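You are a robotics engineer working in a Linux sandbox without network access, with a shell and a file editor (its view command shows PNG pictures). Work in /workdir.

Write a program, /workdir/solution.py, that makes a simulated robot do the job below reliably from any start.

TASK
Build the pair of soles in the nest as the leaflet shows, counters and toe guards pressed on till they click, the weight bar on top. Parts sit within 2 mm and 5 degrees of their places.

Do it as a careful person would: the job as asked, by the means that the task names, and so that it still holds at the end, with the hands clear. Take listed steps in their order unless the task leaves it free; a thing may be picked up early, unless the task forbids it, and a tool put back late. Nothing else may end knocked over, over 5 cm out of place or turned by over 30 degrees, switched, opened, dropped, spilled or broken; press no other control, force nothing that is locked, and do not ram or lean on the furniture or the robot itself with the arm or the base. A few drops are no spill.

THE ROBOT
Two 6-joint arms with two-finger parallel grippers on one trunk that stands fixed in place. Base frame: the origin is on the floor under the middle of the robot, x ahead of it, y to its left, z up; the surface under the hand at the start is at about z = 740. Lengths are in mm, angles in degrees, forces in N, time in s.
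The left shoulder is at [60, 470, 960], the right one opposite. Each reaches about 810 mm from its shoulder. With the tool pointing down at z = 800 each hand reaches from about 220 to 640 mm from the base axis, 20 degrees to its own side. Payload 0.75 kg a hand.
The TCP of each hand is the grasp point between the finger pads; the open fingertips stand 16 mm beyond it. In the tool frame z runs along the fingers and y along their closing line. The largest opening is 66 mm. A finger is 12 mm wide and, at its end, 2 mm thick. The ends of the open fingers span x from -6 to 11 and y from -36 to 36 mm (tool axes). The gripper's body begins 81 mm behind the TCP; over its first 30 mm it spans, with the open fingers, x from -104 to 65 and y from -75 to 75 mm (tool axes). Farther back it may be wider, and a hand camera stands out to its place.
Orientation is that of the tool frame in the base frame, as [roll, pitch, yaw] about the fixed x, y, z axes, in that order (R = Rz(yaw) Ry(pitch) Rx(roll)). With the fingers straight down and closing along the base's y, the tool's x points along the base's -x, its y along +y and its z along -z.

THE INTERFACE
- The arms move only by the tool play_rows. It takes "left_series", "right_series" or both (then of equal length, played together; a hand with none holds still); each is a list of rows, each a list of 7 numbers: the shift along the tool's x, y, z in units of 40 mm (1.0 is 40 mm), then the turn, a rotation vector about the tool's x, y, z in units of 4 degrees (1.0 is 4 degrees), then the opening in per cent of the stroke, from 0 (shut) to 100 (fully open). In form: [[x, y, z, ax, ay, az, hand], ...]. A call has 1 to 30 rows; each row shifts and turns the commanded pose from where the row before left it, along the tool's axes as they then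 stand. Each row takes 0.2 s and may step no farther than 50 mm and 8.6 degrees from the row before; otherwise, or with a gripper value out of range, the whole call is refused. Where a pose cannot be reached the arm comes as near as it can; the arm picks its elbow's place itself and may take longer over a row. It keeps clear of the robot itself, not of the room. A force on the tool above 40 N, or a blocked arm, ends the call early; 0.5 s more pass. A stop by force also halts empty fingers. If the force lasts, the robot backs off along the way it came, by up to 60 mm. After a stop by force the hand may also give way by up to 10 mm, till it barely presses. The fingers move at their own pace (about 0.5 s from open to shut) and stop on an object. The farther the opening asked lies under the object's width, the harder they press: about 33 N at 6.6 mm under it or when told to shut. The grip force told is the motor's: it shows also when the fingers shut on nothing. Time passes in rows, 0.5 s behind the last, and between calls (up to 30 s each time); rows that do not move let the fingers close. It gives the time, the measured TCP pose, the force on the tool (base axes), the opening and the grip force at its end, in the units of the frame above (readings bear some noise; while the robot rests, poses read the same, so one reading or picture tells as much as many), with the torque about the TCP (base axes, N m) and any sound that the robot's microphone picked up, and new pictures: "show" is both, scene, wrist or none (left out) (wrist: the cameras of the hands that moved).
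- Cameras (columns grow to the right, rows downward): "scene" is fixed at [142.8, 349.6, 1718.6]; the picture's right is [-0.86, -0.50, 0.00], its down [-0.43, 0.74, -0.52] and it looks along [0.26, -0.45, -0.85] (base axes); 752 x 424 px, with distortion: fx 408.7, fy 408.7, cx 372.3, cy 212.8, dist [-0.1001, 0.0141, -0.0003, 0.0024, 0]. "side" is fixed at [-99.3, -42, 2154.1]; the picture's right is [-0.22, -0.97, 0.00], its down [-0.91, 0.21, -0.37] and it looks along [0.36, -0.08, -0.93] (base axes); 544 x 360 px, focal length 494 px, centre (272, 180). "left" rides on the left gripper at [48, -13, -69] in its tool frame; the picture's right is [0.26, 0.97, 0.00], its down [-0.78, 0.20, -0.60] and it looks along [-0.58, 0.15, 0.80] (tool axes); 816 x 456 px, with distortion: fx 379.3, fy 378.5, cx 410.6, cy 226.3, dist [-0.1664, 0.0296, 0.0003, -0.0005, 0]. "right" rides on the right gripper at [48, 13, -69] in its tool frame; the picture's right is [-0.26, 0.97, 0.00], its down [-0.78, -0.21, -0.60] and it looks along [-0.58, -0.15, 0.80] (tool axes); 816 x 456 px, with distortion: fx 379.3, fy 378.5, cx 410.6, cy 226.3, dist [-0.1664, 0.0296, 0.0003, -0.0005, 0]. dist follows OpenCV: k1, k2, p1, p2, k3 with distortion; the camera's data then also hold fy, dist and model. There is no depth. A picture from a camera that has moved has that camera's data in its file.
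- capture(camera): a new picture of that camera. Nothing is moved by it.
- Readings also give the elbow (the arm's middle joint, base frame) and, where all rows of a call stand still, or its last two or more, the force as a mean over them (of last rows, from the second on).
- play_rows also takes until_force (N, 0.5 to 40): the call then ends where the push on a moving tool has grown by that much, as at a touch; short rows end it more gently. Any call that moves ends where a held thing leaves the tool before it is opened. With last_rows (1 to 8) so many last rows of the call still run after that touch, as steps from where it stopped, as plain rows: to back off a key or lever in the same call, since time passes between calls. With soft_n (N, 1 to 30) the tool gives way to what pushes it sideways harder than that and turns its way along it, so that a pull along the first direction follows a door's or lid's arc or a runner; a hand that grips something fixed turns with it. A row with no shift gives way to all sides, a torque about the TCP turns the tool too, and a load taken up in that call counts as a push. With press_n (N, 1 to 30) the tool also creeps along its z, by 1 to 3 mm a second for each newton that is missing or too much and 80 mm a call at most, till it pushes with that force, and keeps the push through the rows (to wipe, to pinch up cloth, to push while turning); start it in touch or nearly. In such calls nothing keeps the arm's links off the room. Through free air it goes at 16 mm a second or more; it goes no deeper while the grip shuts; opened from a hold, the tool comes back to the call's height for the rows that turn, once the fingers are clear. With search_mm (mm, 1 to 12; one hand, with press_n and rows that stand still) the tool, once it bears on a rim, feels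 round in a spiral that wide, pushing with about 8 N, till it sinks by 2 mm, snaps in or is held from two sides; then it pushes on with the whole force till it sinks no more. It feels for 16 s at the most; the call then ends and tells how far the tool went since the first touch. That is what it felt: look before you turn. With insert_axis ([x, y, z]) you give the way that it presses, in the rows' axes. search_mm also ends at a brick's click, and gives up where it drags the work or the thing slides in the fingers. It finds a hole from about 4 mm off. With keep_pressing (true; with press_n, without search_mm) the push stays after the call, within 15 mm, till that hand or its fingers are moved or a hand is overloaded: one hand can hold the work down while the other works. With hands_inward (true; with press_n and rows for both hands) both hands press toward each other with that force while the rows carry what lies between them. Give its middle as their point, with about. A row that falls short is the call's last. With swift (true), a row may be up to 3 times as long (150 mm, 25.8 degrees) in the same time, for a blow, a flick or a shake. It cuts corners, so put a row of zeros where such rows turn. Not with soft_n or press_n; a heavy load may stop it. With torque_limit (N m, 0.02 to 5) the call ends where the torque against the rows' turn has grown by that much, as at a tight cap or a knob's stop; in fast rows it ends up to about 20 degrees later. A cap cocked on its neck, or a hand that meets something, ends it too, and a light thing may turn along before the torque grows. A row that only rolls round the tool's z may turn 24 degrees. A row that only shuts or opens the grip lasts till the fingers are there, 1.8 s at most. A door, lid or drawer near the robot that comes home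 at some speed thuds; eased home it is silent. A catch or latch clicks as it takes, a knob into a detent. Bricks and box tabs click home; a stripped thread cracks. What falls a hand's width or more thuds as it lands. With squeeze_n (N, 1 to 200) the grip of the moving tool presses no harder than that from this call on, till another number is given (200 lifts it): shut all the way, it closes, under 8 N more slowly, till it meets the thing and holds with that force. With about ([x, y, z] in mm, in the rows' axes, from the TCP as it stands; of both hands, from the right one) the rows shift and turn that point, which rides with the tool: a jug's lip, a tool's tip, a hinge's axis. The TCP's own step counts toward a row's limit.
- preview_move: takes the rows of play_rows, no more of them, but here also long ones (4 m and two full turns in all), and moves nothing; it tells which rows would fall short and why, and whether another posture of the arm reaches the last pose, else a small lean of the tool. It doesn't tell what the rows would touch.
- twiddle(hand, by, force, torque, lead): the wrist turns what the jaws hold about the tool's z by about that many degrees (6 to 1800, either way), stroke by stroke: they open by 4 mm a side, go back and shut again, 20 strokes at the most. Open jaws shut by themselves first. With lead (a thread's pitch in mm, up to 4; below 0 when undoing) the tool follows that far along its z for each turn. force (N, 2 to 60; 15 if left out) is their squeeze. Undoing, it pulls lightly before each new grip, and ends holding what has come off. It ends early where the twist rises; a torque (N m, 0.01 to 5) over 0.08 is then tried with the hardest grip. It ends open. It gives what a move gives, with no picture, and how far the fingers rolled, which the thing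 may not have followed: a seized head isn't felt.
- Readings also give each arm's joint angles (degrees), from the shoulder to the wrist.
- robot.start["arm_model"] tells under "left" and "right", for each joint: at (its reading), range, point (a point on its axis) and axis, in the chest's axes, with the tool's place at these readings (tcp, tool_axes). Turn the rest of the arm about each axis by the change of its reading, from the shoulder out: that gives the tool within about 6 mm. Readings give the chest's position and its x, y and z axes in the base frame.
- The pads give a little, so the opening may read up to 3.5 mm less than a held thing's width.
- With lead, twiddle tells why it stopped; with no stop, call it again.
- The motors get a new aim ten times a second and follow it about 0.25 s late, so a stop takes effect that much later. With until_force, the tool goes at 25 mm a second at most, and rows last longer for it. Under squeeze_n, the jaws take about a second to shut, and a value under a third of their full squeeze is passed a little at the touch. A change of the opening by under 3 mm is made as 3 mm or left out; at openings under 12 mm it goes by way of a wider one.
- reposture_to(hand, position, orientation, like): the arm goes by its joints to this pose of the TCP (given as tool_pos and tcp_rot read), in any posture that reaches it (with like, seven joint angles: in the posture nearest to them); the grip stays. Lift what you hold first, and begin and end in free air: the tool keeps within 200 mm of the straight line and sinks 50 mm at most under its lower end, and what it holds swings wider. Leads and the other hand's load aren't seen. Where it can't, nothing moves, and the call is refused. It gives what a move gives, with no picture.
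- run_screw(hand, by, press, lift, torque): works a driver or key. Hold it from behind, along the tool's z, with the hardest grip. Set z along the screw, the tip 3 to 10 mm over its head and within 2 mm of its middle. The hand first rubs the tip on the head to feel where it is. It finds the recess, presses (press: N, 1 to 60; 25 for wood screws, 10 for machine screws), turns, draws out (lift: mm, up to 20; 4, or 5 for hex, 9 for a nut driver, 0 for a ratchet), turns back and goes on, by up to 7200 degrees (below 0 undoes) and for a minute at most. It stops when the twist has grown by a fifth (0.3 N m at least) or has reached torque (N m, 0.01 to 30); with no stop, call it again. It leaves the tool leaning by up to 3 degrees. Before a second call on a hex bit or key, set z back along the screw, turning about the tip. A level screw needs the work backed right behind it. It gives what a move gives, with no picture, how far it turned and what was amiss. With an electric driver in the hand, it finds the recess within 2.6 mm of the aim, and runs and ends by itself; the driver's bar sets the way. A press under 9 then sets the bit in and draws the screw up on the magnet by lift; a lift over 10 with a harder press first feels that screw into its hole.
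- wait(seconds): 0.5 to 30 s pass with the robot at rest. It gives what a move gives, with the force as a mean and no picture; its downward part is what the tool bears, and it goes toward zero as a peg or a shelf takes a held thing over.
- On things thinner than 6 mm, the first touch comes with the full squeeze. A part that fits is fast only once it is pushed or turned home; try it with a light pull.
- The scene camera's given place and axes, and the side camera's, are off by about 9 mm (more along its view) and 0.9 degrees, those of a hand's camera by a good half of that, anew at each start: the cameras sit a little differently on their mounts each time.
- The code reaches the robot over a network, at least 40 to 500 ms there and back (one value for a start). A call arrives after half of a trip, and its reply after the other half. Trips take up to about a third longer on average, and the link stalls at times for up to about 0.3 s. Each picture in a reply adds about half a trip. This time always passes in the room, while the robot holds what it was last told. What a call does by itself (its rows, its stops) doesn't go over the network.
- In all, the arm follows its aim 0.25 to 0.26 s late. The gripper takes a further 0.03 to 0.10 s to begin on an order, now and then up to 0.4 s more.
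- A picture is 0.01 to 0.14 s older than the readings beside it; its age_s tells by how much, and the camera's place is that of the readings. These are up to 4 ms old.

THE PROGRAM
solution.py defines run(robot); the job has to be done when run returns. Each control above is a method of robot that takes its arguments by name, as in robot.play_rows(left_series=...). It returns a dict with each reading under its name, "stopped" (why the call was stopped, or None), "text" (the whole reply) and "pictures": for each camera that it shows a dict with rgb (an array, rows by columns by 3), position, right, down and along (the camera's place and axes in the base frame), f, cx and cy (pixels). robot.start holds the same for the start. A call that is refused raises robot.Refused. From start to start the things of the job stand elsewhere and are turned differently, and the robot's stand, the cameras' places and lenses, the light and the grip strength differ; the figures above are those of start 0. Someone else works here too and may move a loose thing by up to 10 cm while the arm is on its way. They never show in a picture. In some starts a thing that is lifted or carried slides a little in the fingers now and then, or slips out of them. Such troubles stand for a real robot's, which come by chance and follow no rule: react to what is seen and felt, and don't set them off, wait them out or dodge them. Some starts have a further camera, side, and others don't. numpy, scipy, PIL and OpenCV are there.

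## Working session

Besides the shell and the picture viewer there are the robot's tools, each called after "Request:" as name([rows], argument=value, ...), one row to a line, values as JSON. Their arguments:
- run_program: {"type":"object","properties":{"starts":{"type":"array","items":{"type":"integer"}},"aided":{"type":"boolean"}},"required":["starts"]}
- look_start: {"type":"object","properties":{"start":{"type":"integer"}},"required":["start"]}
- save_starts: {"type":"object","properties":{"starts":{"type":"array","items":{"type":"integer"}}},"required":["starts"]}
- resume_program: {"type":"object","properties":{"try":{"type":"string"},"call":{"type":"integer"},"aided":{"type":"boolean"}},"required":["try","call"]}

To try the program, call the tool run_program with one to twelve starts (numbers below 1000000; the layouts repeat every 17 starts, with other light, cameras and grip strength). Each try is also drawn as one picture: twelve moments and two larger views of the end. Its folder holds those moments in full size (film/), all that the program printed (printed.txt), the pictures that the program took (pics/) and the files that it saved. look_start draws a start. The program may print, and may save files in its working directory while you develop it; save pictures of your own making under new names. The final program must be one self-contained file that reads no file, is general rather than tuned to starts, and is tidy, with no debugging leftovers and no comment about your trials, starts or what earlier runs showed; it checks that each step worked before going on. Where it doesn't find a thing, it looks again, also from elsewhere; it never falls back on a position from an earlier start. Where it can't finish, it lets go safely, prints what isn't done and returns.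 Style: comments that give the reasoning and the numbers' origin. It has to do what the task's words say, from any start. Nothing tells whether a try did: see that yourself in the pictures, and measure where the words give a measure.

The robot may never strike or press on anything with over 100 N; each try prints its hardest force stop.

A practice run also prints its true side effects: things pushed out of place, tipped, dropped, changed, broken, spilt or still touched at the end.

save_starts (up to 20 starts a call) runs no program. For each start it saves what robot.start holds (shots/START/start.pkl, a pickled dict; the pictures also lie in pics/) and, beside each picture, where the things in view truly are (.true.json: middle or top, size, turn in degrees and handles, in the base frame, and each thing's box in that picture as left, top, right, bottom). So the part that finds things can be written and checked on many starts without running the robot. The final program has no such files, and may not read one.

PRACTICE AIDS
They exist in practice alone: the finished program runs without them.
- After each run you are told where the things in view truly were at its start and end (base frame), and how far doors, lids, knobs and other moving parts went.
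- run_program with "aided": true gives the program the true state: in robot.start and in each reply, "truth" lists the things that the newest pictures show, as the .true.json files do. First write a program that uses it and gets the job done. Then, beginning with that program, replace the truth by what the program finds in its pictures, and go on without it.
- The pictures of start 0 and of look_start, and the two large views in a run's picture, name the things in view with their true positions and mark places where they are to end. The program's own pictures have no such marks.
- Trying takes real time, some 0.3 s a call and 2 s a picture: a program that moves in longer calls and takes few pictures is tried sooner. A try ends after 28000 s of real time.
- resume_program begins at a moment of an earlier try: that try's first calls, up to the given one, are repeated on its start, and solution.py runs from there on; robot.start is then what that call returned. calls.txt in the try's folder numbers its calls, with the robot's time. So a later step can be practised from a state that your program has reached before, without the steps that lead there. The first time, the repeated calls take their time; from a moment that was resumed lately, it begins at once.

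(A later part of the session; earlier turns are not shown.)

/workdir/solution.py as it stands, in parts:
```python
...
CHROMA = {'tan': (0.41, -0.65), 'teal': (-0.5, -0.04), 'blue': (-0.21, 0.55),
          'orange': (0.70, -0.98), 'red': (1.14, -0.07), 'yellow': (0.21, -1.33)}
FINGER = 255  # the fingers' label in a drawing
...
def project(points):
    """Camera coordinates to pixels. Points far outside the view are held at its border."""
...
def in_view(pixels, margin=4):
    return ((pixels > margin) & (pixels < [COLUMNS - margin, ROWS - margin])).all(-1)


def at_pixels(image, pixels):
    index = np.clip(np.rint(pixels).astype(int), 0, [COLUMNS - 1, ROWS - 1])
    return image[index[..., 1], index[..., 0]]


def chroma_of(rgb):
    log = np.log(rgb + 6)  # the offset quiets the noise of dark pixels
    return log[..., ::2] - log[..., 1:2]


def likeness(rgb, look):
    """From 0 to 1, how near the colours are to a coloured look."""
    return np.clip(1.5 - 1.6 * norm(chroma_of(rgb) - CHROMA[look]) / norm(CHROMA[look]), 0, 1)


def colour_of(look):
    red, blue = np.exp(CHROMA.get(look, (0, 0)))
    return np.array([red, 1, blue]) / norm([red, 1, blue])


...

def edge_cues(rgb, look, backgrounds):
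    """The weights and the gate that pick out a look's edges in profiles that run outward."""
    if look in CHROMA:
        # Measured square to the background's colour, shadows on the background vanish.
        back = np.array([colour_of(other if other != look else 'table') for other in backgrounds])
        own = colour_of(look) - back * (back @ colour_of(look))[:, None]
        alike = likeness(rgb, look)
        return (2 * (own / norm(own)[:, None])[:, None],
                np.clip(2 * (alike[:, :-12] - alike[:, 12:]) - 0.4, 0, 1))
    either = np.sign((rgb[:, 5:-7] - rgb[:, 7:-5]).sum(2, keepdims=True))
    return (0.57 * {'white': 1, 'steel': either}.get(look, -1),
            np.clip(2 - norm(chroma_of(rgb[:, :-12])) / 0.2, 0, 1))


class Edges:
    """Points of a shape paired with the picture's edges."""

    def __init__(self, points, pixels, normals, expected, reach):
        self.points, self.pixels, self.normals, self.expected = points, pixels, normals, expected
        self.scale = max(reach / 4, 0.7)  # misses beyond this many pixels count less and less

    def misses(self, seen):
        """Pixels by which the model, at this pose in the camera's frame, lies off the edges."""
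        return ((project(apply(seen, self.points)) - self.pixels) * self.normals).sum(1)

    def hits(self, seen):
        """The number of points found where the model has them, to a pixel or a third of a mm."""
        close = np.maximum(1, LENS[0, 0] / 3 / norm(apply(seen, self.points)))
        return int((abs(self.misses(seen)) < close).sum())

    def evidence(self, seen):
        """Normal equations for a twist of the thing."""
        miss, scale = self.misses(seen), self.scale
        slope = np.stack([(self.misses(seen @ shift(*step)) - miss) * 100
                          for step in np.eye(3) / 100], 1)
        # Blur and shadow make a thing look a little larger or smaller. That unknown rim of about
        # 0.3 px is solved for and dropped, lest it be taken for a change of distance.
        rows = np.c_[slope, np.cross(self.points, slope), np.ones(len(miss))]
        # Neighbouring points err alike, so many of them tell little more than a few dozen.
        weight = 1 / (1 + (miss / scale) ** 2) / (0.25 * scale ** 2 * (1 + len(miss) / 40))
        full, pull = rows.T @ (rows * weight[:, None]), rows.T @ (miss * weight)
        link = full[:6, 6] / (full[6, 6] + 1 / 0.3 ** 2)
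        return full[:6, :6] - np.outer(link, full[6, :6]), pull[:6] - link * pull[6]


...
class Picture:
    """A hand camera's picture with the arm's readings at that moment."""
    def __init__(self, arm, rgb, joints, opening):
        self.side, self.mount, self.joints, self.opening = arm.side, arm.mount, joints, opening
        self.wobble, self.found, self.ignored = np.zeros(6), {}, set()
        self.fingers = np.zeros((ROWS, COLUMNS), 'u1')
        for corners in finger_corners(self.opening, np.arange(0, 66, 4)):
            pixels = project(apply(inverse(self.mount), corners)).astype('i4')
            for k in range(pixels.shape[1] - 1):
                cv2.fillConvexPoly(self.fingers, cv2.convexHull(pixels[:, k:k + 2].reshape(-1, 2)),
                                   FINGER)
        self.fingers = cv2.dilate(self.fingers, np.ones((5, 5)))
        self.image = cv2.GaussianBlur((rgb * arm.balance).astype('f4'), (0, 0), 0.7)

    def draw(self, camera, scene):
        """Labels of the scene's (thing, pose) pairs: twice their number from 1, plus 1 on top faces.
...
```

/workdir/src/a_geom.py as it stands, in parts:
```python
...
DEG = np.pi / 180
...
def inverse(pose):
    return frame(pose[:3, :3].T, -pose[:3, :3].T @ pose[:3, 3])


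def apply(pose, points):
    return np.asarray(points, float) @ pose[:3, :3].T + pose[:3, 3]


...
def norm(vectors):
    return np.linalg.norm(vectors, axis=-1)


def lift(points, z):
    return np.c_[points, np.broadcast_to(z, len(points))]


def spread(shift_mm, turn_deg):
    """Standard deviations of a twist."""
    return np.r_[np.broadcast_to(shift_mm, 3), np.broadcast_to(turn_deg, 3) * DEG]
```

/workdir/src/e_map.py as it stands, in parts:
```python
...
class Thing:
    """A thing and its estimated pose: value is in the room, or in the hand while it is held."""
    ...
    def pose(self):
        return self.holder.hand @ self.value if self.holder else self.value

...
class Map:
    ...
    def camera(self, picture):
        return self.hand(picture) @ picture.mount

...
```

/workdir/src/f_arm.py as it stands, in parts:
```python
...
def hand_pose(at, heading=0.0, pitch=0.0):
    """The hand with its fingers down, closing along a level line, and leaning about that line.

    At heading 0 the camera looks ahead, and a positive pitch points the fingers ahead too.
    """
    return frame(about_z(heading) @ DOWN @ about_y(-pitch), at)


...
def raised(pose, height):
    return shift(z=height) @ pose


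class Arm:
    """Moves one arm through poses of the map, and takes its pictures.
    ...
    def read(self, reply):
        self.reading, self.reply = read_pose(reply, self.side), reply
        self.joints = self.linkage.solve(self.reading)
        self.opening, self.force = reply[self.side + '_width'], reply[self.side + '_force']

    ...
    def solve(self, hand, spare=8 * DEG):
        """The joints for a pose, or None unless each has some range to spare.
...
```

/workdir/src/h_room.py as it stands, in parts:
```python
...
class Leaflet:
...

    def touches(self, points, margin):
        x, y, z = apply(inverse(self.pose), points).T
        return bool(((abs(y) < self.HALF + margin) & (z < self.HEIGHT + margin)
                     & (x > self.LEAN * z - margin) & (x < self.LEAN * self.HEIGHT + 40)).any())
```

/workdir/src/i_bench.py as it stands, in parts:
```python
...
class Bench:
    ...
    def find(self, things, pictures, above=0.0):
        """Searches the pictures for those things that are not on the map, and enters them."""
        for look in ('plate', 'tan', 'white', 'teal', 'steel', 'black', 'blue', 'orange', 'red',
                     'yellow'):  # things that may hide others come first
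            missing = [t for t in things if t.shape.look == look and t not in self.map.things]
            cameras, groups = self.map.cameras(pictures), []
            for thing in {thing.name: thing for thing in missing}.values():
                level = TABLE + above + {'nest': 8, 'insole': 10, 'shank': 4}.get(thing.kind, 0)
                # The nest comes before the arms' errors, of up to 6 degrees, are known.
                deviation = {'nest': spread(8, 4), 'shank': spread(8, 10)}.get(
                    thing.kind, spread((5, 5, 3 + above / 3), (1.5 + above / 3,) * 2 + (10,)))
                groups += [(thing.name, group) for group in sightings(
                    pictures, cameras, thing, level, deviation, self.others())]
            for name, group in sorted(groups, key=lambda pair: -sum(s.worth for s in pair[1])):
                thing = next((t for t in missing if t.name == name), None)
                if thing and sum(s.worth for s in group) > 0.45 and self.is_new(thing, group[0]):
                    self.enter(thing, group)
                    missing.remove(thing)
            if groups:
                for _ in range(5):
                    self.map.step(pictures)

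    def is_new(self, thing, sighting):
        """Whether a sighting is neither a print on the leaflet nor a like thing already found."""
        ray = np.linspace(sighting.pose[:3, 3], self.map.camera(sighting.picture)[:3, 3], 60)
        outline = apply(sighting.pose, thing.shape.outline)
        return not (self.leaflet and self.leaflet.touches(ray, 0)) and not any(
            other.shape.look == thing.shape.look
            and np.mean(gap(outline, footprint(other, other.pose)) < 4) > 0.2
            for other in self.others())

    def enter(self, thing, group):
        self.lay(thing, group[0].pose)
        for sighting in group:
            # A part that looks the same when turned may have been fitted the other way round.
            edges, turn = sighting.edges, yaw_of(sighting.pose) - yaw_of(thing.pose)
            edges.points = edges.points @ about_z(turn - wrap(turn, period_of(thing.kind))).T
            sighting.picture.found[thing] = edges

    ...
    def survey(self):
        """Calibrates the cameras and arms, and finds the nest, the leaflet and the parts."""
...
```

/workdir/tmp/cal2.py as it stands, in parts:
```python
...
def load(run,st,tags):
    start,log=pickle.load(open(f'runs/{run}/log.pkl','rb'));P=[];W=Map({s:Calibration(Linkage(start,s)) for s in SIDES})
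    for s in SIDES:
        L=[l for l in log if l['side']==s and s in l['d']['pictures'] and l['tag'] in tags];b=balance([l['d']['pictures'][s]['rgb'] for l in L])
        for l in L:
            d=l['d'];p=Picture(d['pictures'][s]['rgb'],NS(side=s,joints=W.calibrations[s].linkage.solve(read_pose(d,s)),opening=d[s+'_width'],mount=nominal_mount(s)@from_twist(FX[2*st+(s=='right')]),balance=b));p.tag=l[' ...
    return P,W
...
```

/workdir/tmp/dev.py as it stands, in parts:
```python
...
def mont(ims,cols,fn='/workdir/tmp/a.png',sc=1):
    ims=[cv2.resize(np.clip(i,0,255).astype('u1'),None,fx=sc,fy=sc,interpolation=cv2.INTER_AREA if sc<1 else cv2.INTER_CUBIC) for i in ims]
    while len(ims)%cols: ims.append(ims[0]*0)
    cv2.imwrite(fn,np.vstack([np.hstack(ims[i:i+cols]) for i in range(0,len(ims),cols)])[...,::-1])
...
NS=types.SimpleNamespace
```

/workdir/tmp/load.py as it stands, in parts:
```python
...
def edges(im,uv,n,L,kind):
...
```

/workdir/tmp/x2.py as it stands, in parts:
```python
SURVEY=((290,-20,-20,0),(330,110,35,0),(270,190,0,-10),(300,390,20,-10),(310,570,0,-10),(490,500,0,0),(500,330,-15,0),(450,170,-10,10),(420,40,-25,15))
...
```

```bash
cd /workdir; python - <<'E'
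s=open('src/c_picture.py').read()
a=s.index("def edge_cues");b=s.index("class Edges")
s=s[:a]+'''def edge_weights(look, behind):
    """Weights of red, green and blue whose sum falls from a look to the one behind it."""
    if look in CHROMA:
        # Measured square to the background's colour, shadows on the background vanish.
        back = colour_of(behind if behind != look else 'table')
        own = colour_of(look) - back * (back @ colour_of(look))
        return 2 * own / norm(own)
    if look == 'black' and behind in CHROMA:
        return -edge_weights(behind, 'table')
    return np.full(3, 0.57 if look == 'white' else -0.57)


def edge_cues(rgb, look, backgrounds):
    """The weights and the gate that pick out a look's edges in profiles that run outward."""
    table = {behind: edge_weights(look, behind) for behind in set(backgrounds)}
    weights = np.array([table[behind] for behind in backgrounds])[:, None]
    if look in CHROMA:
        alike = likeness(rgb, look)
        return weights, np.clip(2 * (alike[:, :-12] - alike[:, 12:]) - 0.4, 0, 1)
    if look == 'steel':  # it may be brighter or darker than what is behind it
        weights = weights * np.sign((rgb[:, 7:-5] - rgb[:, 5:-7]).sum(2, keepdims=True))
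    return weights, np.clip(2 - norm(chroma_of(rgb[:, :-12])) / 0.2, 0, 1)


'''+s[b:]
s=s.replace("""        return int((abs(self.misses(seen)) < close).sum())""","""        miss = self.misses(seen)
        rim = np.clip(np.median(np.r_[miss, 0]), -0.6, 0.6)  # from the camera's own blur
        return int((abs(miss - rim) < close).sum())""")
s=s.replace("0.3 px is solved","0.4 px is solved").replace("1 / 0.3 ** 2)","1 / 0.4 ** 2)")
open('src/c_picture.py','w').write(s)
s=open('src/g_find.py').read()
s=s.replace("""        cue, wanted = relief(grey if look == 'white' else -grey, valid, 0.05), valid > 0""","""        plain = (grey if look == 'white' else -grey) - 0.6 * norm(chroma_of(rgb))
        cue, wanted = relief(plain, valid, 0.05), valid > 0""")
a=s.index("            face = picture")
b=s.index("def sightings")
s=s[:a]+'''            face = picture.image[cv2.erode((labels == 3).astype('u1'), None) > 0]
            dark, bright = np.percentile(face.max(1), [15, 85]) if len(face) else (0, 255)
            self.worth *= np.clip((0.3 - np.log((bright + 10) / (dark + 10))) / 0.12, 0, 1)
            if thing.kind == 'shank' and self.worth:
                self.worth *= (0.22 < bright / picture.table_grey() < 0.8
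                               and norm(chroma_of(np.median(face, 0))) < 0.15)


'''+s[b:]
open('src/g_find.py','w').write(s)
E
cat > tmp/b1.py <<'E'
UPTO='i';exec(open('/workdir/tmp/dev.py').read())
for st,pt in ((0,(449,-81,752)),(8,(358,63,752)),(4,(305,-204,750)),(6,(411,-46,753))):
    B=pickle.load(open(f'tmp/B{st}.pkl','rb'));D=pickle.load(open(f'runs/009_start{st}/survey.pkl','rb'));P=[Picture(a,*d) for s,a in B.arms.items() for d in D[s]];t=Thing('shank');K=[x for x in B.map.things if x.kind in('nest','outsole','midsole','insole','weight bar')];print(st)
    for p in P:
        cam=B.map.camera(p);u=project(apply(inverse(cam),pt))
        if in_view(u,21) and at_pixels(p.fingers,u)==0 and norm(cam[:3,3]-pt)<450:
            C=candidates(p,cam,t,744,K);o=[]
            for k,g in enumerate(C):
                if norm(g[:2,3]-pt[:2])<25: s=Sighting(p,cam,t,g,spread(8,10),K);o.append('#%d %s->%s %d/%d w%.2f'%(k,g[:2,3].round(),s.pose[:3,3].round(),s.hits,s.edges.expected,s.worth))
            print('  ',round(norm(cam[:3,3]-pt)),len(C),o)
print(len(t.shape.edge))
E
python tmp/b1.py
```

```text
0
   349 12 []
   299 12 []
   275 12 []
   338 12 []
8
   294 12 []
   258 12 []
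   289 12 []
   378 12 []
4
   332 12 []
   351 12 []
   290 12 []
   282 12 ['#0 [ 305. -204.]->[ 304. -202.  749.] 65/70 w0.74']
6
   313 12 ['#5 [419. -44.]->[419. -44. 747.] 40/43 w0.75']
   305 12 []
   267 12 ['#0 [417. -43.]->[417. -42. 750.] 56/60 w0.76', '#3 [406. -52.]->[405. -52. 748.] 33/58 w0.00']
70
```

```bash
cd /workdir; python - <<'E'
s=open('src/g_find.py').read()
a=s.index("        if look == 'black' and known");b=s.index("    if wanted.sum()")
s=s[:a]+'''        plain = (grey if look == 'white' else -grey) - 0.6 * norm(chroma_of(rgb))
        if look == 'black':  # the outlines of known things would drown a faint shank
            labels = picture.draw(camera, [(other, other.pose) for other in known])
            valid *= at_pixels(cv2.morphologyEx(labels, cv2.MORPH_GRADIENT, None), pixels) == 0
            labels = at_pixels(labels, pixels)
            for label in np.unique(labels[valid > 0]):
                plain[labels == label] -= np.median(plain[(labels == label) & (valid > 0)])
        cue, wanted = relief(plain, valid, 0.08), valid > 0
'''+s[b:]
s=s.replace("""    cue, cells = cue[rows, columns], cells[rows, columns]
""","""    cue, cells = cue[rows, columns], cells[rows, columns]
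    fitting = shank_coloured(rgb[rows, columns], picture).astype('f4')
""")
s=s.replace("""        best_yaw[score > best] = yaw
""","""        if look == 'black':
            score *= cv2.filter2D(fitting, -1, mask / mask.sum()) > 0.7
        best_yaw[score > best] = yaw
""")
s=s.replace("""def candidates(""",'''def shank_coloured(rgb, picture):
    """A shank is 0.4 times as bright as the table, and more where it glints; cloth is far darker."""
    grey = rgb[..., 1] / picture.table_grey()
    return (grey > 0.2) & (grey < 0.72) & (norm(chroma_of(rgb)) < 0.17)


def candidates(''')
a=s.index("                self.worth *= (0.22");b=s.index("def sightings")
s=s[:a]+"                self.worth *= shank_coloured(np.median(face, 0), picture)\n\n\n"+s[b:]
s=s.replace("""but not its even face. A shank is
            # dark grey, some 0.4 times as bright as the table; cloth is far darker.""","but not its even face.")
s=s.replace("(best > 0.2))","(best > 0.17))")
open('src/g_find.py','w').write(s)
E
python tmp/b1.py
```

```text
0
   349 12 []
   299 12 []
   275 12 []
   338 12 []
8
   294 12 []
   258 12 ['#6 [358.  64.]->[355.  63. 748.] 34/34 w0.43']
   289 12 []
   378 12 []
4
   332 12 []
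   351 12 []
   290 12 []
   282 12 ['#0 [ 305. -204.]->[ 304. -202.  749.] 65/70 w0.74']
6
   313 12 ['#3 [419. -44.]->[419. -44. 747.] 40/43 w0.75', '#11 [407. -52.]->[416. -42. 753.] 58/59 w0.93']
   305 12 []
   267 12 ['#0 [417. -43.]->[417. -42. 750.] 56/60 w0.76', '#3 [407. -51.]->[405. -52. 748.] 33/58 w0.00']
70
```

```bash
cd /workdir; cat > tmp/b2.py <<'E'
UPTO='i';exec(open('/workdir/tmp/dev.py').read())
src=open('src/g_find.py').read().replace("    peaks = np.argwhere","    globals()['DBG']=(cue,best,fitting,cells)\n    peaks = np.argwhere");exec(src);R=[]
for st,pt in ((0,(449,-81,752)),(8,(358,63,752)),(4,(305,-204,750))):
    B=pickle.load(open(f'tmp/B{st}.pkl','rb'));D=pickle.load(open(f'runs/009_start{st}/survey.pkl','rb'));P=[Picture(a,*d) for s,a in B.arms.items() for d in D[s]];t=Thing('shank');K=[x for x in B.map.things if x.kind in('nest','outsole','midsole','insole','weight bar')];k=0
    for p in P:
        cam=B.map.camera(p);u=project(apply(inverse(cam),pt))
        if in_view(u,21) and at_pixels(p.fingers,u)==0 and norm(cam[:3,3]-pt)<350 and k<2:
            k+=1;C=candidates(p,cam,t,744,K);cue,best,fit,cells=DBG;im=np.dstack([cue*100+128]*3);im[...,2]+=40*fit
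            for g in C: j=np.unravel_index(norm(cells-g[:2,3]).argmin(),cue.shape);cv2.circle(im,(int(j[1]),int(j[0])),6,(255,0,0));cv2.putText(im,'%.2f'%best[j],(int(j[1]),int(j[0])),0,.35,(255,255,0))
            j=np.unravel_index(norm(cells-pt[:2]).argmin(),cue.shape);cv2.circle(im,(int(j[1]),int(j[0])),30,(0,255,0));print(best[j[0]-4:j[0]+5,j[1]-4:j[1]+5].max(),p.table_grey())
            R.append(cv2.copyMakeBorder(im,0,540-im.shape[0],0,540-im.shape[1],0))
mont(R,3,sc=.9)
E
python tmp/b2.py
```

```text
0.30515748 165.26414Traceback (most recent call last):
  File "/workdir/tmp/b2.py", line 11, in <module>
    R.append(cv2.copyMakeBorder(im,0,540-im.shape[0],0,540-im.shape[1],0))
             ~~~~~~~~~~~~~~~~~~^^^^^^^^^^^^^^^^^^^^^^^^^^^^^^^^^^^^^^^^^^
cv2.error: OpenCV(4.12.0) /io/opencv/modules/core/src/copy.cpp:1160: error: (-215:Assertion failed) top >= 0 && bottom >= 0 && left >= 0 && right >= 0 && _src.dims() <= 2 in function 'copyMakeBorder'
```

View /workdir/tmp/a.png

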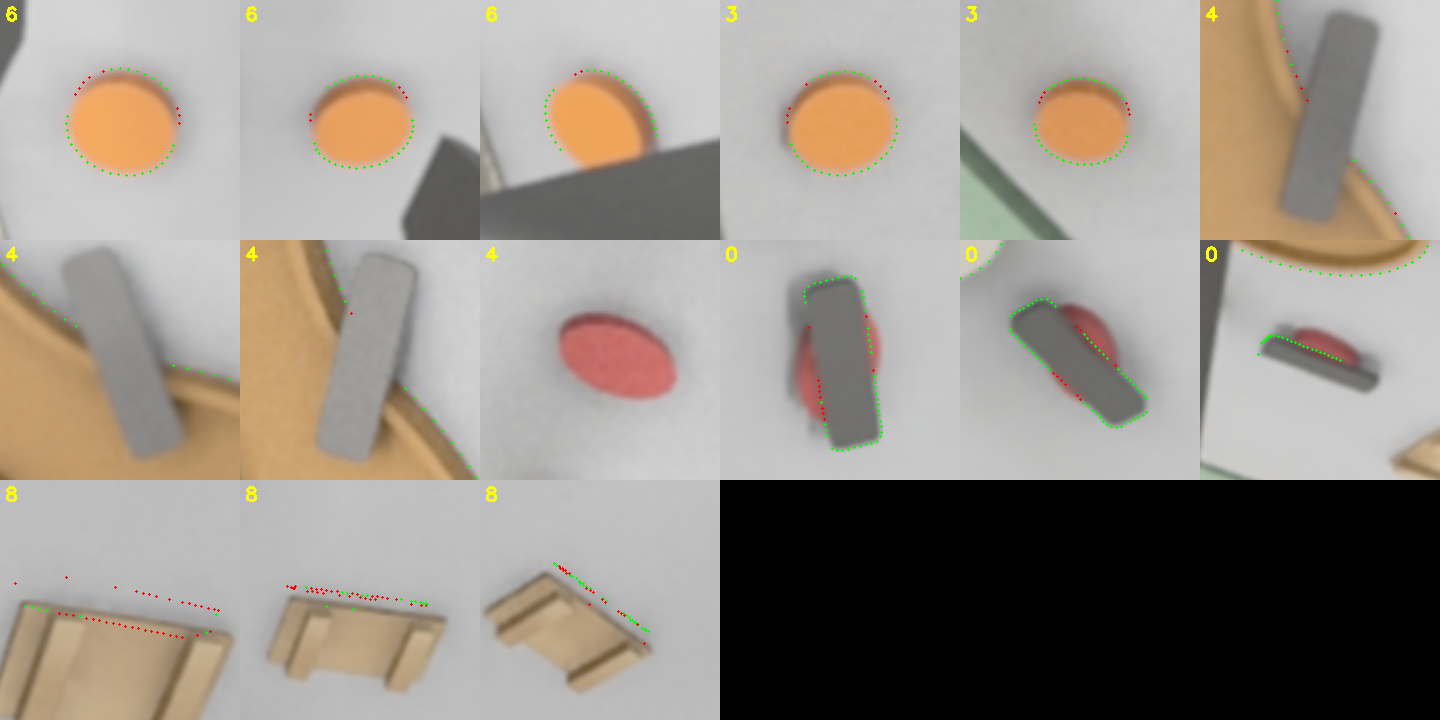

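```bash
cd /workdir; sed -i 's/540-im/560-im/g' tmp/b2.py; python tmp/b2.py
```

```text
0.30515748 165.26414
0.27799988 163.1685
0.2887952 129.65715
0.24583977 133.98682
0.19493566 173.22931
0.19341604 156.3916
```

View /workdir/tmp/a.png

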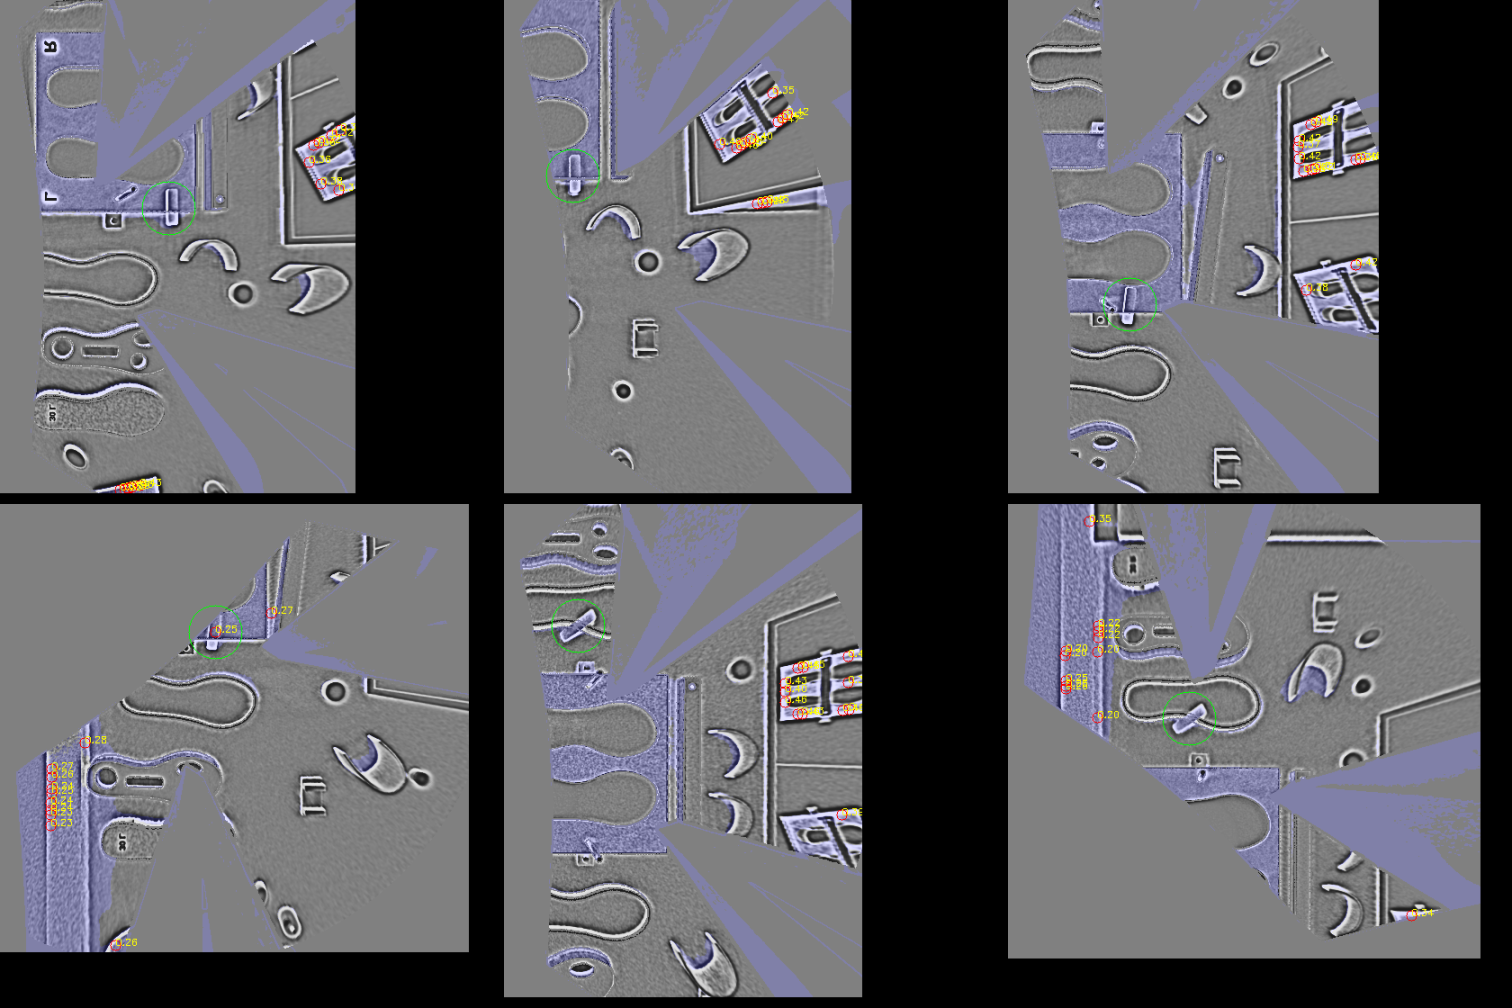

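```bash
cd /workdir; python - <<'E'
s=open('src/g_find.py').read()
s=s.replace("(at_pixels(picture.fingers, pixels) == 0)\n","(at_pixels(picture.blind, pixels) == 0)\n")
s=s.replace("cv2.dilate(best, np.ones((5, 5)))","cv2.dilate(best, np.ones((7, 7)))").replace("[:12 if look == 'black' else 5]","[:20 if look == 'black' else 5]").replace("(best > 0.17))","(best > 0.15))")
open('src/g_find.py','w').write(s)
s=open('src/c_picture.py').read()
s=s.replace("""        self.image = cv2""","""        self.blind = self.fingers.copy()  # where it is no use searching for parts
        self.image = cv2""")
open('src/c_picture.py','w').write(s)
s=open('src/h_room.py').read()
s=s.replace('''    def touches(''','''    def blot_out(self, picture, camera):
        """Keeps the search off the printed parts, which begin 20 mm up the board."""
        corners = [(self.LEAN * z, self.HALF * y, z) for y, z in (
            (1, 20), (-1, 20), (-1, self.HEIGHT), (1, self.HEIGHT), (1, 20))]
        border = np.vstack([np.linspace(a, b, 20) for a, b in zip(corners, corners[1:])])
        border = apply(inverse(camera) @ self.pose, border)
        if border[:, 2].max() > 50:
            cv2.fillPoly(picture.blind, [project(border[border[:, 2] > 50]).astype('i4')], 255)

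    def touches(''')
open('src/h_room.py','w').write(s)
s=open('src/i_bench.py').read()
s=s.replace('''        for look in ('plate',''','''        for picture in pictures if self.leaflet else ():
            self.leaflet.blot_out(picture, self.map.camera(picture))
        for look in ('plate',''')
a=s.index('''        """Whether a sighting is neither''');b=s.index("            other.shape.look == thing")
s=s[:a]+'''        """Whether a sighting is more than another reading of a like thing already found."""
        outline = apply(sighting.pose, thing.shape.outline)
        return not any(
'''+s[b:]
open('src/i_bench.py','w').write(s)
E
(python tmp/find3.py 0 2 4 6 8 > tmp/o0.txt 2>&1 &  python tmp/find3.py 1 3 5 7 > tmp/o1.txt 2>&1; wait); cat tmp/o0.txt tmp/o1.txt
```

```text
0 11 62 5s leaflet [251. -33.] -2 err [1.26 0.11 0.12] [0.36 0.42 0.36] ['shank [ 627. -330.  753.] 187/316', 'MISSING ball pad', 'right heel counter [634.  29. 745.] 1/100']
2 13 68 7s leaflet [273.  -0.] 0 err [-3.65  1.49  0.03] [0.22 0.4  0.32] []
4 12 71 4s leaflet [270.  -0.] 0 err [-0.35  1.14  0.04] [0.62 0.35 0.3 ] ['shank [603. -73. 766.] 187/454', 'heel cushion [522. 162. 740.] 197/298', 'heel cushion [ 546. -143.  740.] 179/266', 'MISSING ball pad']
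6 12 66 6s leaflet [273.   0.] 0 err [6.43 1.82 0.07] [2.71 1.   0.33] ['shank [609. -71. 767.] 189/487', 'heel cushion [ 506. -182.  740.] 152/259']
8 12 53 3s leaflet [273.  -0.] 0 err [-4.03 -0.51  0.03] [0.55 0.52 0.33] []
1 11 69 3s leaflet [255.  -9.] -2 err [0.61 1.17 0.03] [3.44 1.31 0.23] []
3 11 72 3s leaflet [273.   0.] 0 err [-1.45 -1.03 -0.03] [0.68 0.49 0.28] []
5 12 72 3s leaflet [264. -27.] 0 err [ 0.92 -1.69 -0.03] [0.28 0.4  0.29] []
7 11 71 3s leaflet [270.   0.] 0 err [ 2.75 -1.65  0.09] [0.41 0.37 0.37] []
```

```bash
cd /workdir; python - <<'E'
s=open('src/i_bench.py').read()
a=s.index('''        """Whether a sighting is more''');b=s.index("    def enter")
s=s[:a]+'''        """Whether a sighting is neither on the leaflet nor a like thing that is already found."""
        camera = self.map.camera(sighting.picture)
        if self.leaflet and self.leaflet.touches(
                np.linspace(sighting.pose[:3, 3], camera[:3, 3], 60), 5):
            return False
        labels = sighting.picture.draw(camera, [
            (other, other.pose) for other in self.map.things if other.shape.look == thing.shape.look])
        taken = cv2.dilate(labels * (labels != FINGER), np.ones((9, 9)))
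        return np.mean(at_pixels(taken, sighting.edges.pixels) > 0) < 0.45

'''+s[b:]
open('src/i_bench.py','w').write(s)
E
cat > tmp/b1.py <<'E'
UPTO='i';exec(open('/workdir/tmp/dev.py').read())
for st,pt,nm in ((4,(390,470,740),'ball pad'),(4,(305,-204,750),'shank'),(0,(449,-81,752),'shank')):
    B=pickle.load(open(f'tmp/B{st}.pkl','rb'));D=pickle.load(open(f'runs/009_start{st}/survey.pkl','rb'));P=[Picture(a,*d) for s,a in B.arms.items() for d in D[s]];t=Thing(nm);K=[x for x in B.map.things if x.kind in('nest','outsole','midsole','insole','weight bar')];print(st)
    for p in P:
        cam=B.map.camera(p);u=project(apply(inverse(cam),pt));B.leaflet.blot_out(p,cam)
        if in_view(u,11) and at_pixels(p.fingers,u)==0 and norm(cam[:3,3]-pt)<550:
            C=candidates(p,cam,t,744 if nm=='shank' else 740,K);o=[]
            for k,g in enumerate(C):
                if norm(g[:2,3]-pt[:2])<25: s=Sighting(p,cam,t,g,spread(8,10) if nm=='shank' else spread((5,5,3),(1.5,1.5,10)),K);o.append('#%d %s->%s %d/%d/%d w%.2f'%(k,g[:2,3].round(),s.pose[:3,3].round(),s.hits,len(s.edges.points),s.edges.expected,s.worth))
            print('  ',round(norm(cam[:3,3]-pt)),len(C),o,chroma_of(at_pixels(p.image,u)))
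E
python tmp/b1.py
```

```text
4
   324 3 ['#0 [386. 470.]->[388. 471. 740.] 28/32/40 w0.24'] [ 1.09 -0.06]
4
   331 20 ['#15 [ 308. -212.]->[ 305. -202.  750.] 54/58/70 w0.35', '#18 [ 304. -199.]->[ 304. -201.  752.] 51/58/70 w0.28', '#19 [ 292. -193.]->[ 296. -196.  746.] 40/44/70 w0.11'] [ 0.01 -0.03]
   350 14 ['#9 [ 308. -212.]->[ 305. -203.  749.] 52/58/70 w0.30', '#10 [ 305. -198.]->[ 304. -201.  752.] 52/57/70 w0.30', '#12 [ 293. -192.]->[ 287. -191.  745.] 18/26/69 w0.00'] [ 0.01 -0.03]
   290 20 ['#16 [ 307. -204.]->[ 305. -202.  751.] 59/62/70 w0.50'] [ 0.03 -0.02]
   282 20 ['#0 [ 306. -205.]->[ 305. -204.  748.] 64/66/70 w0.70'] [ 0.01 -0.02]
0
   349 19 ['#5 [454. -82.]->[454. -82. 746.] 27/27/27 w0.17', '#7 [438. -66.]->[433. -69. 752.] 21/30/48 w0.00', '#9 [442. -94.]->[447. -99. 742.] 0/4/6 w0.00', '#11 [442. -82.]->[443. -78. 740.] 14/20/30 w0.00', '#14 [454. -71.]->[454. -82. 747.] 27/27/27 w0.17', '#15 [452. -95.]->[452. -95. 744.] 0/10/14 w0.00', '#18 [470. -70.]->[468. -74. 745.] 19/30/42 w0.00'] [ 0.02 -0.05]
   299 12 ['#0 [452. -78.]->[450. -78. 751.] 32/34/37 w0.34', '#1 [452. -83.]->[451. -82. 750.] 38/38/38 w0.67', '#10 [438. -73.]->[441. -78. 749.] 14/23/37 w0.00', '#11 [468. -73.]->[464. -75. 740.] 17/25/40 w0.00'] [ 0.02 -0.03]
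   275 20 [] [ 0.02 -0.05]
   338 20 ['#10 [454. -79.]->[455. -78. 747.] 31/31/31 w0.30', '#12 [455. -67.]->[458. -76. 744.] 31/31/31 w0.30', '#13 [445. -73.]->[452. -78. 750.] 39/39/39 w0.74', '#14 [454. -93.]->[454. -93. 744.] 0/9/13 w0.00', '#17 [472. -84.]->[472. -84. 744.] 2/12/14 w0.00'] [-0.   -0.04]
```

```bash
cd /workdir; cat > tmp/cov.py <<'E'
UPTO='i';exec(open('/workdir/tmp/dev.py').read())
S=pickle.load(open('shots/0/start.pkl','rb'));a=Arm(NS(start=S),'left');p=Picture(a,S['pictures']['left']['rgb'],a.joints,66);F=cv2.dilate(p.fingers,np.ones((41,41)))
G=np.mgrid[200:761:20,0:661:20].reshape(2,-1).T;G=G[norm(G-[60,470])<790];G3=lift(G,745);rng=np.random.default_rng(0)
def seen(v):
    M=hand_pose((v[0],v[1],940),v[2]*DEG,v[3]*DEG)
    if a.solve(raised(M,20)) is None or v[0]>470: return None
    q=apply(inverse(M@a.mount),G3);u=project(q);return in_view(u,22)&(at_pixels(F,u)==0)&(norm(q)<1.65*((M@a.mount)[2,3]-740))
def val(c): return np.array([0,1,1.6,1.75]+[1.8]*20)[c].mean()
c=sum(seen(v).astype(int) for v in SURVEY);print(val(c),np.bincount(c)/len(c))
V=[(x,y,h,p) for x in range(260,471,35) for y in range(-20,641,40) for h in (-40,-20,0,20,40) for p in (-15,0,10)];V=[(v,seen(v)) for v in V];V=[(v,s) for v,s in V if s is not None];A=np.array([s for v,s in V]).astype(int)
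for n in (9,11):
  best=(0,)
  for r in range(6):
    I=list(rng.integers(len(V),size=n))
    for it in range(4):
        for k in range(n):
            c=A[I].sum(0)-A[I[k]];I[k]=int(np.array([0,1,1.6,1.75]+[1.8]*20)[A+c].mean(1).argmax())
    if val(A[I].sum(0))>best[0]: best=(val(A[I].sum(0)),I)
  c=A[best[1]].sum(0);print(n,best[0],np.bincount(c)/len(c),sorted(V[i][0] for i in best[1]))
E
python tmp/cov.py
```

```text
1.3820143884892089 [0.04 0.34 0.3  0.13 0.13 0.04 0.02 0.  ]
9 1.670349434737924 [0.   0.04 0.39 0.32 0.14 0.08 0.02 0.01] [(260, 60, -20, -15), (260, 140, -20, -15), (260, 300, -20, -15), (435, 140, -20, -15), (470, 220, -40, -15), (470, 340, 0, -15), (470, 380, -40, -15), (470, 420, 40, -15), (470, 500, 0, -15)]
11 1.7351490236382325 [0.   0.01 0.2  0.34 0.26 0.15 0.04 0.  ] [(260, 60, -20, -15), (260, 180, -20, -15), (260, 340, -20, -15), (295, 20, -20, -15), (400, 100, 0, -15), (470, 220, -40, -15), (470, 340, -20, -15), (470, 340, 0, -15), (470, 380, 40, -15), (470, 460, 40, -15), (470, 500, 0, -15)]
```

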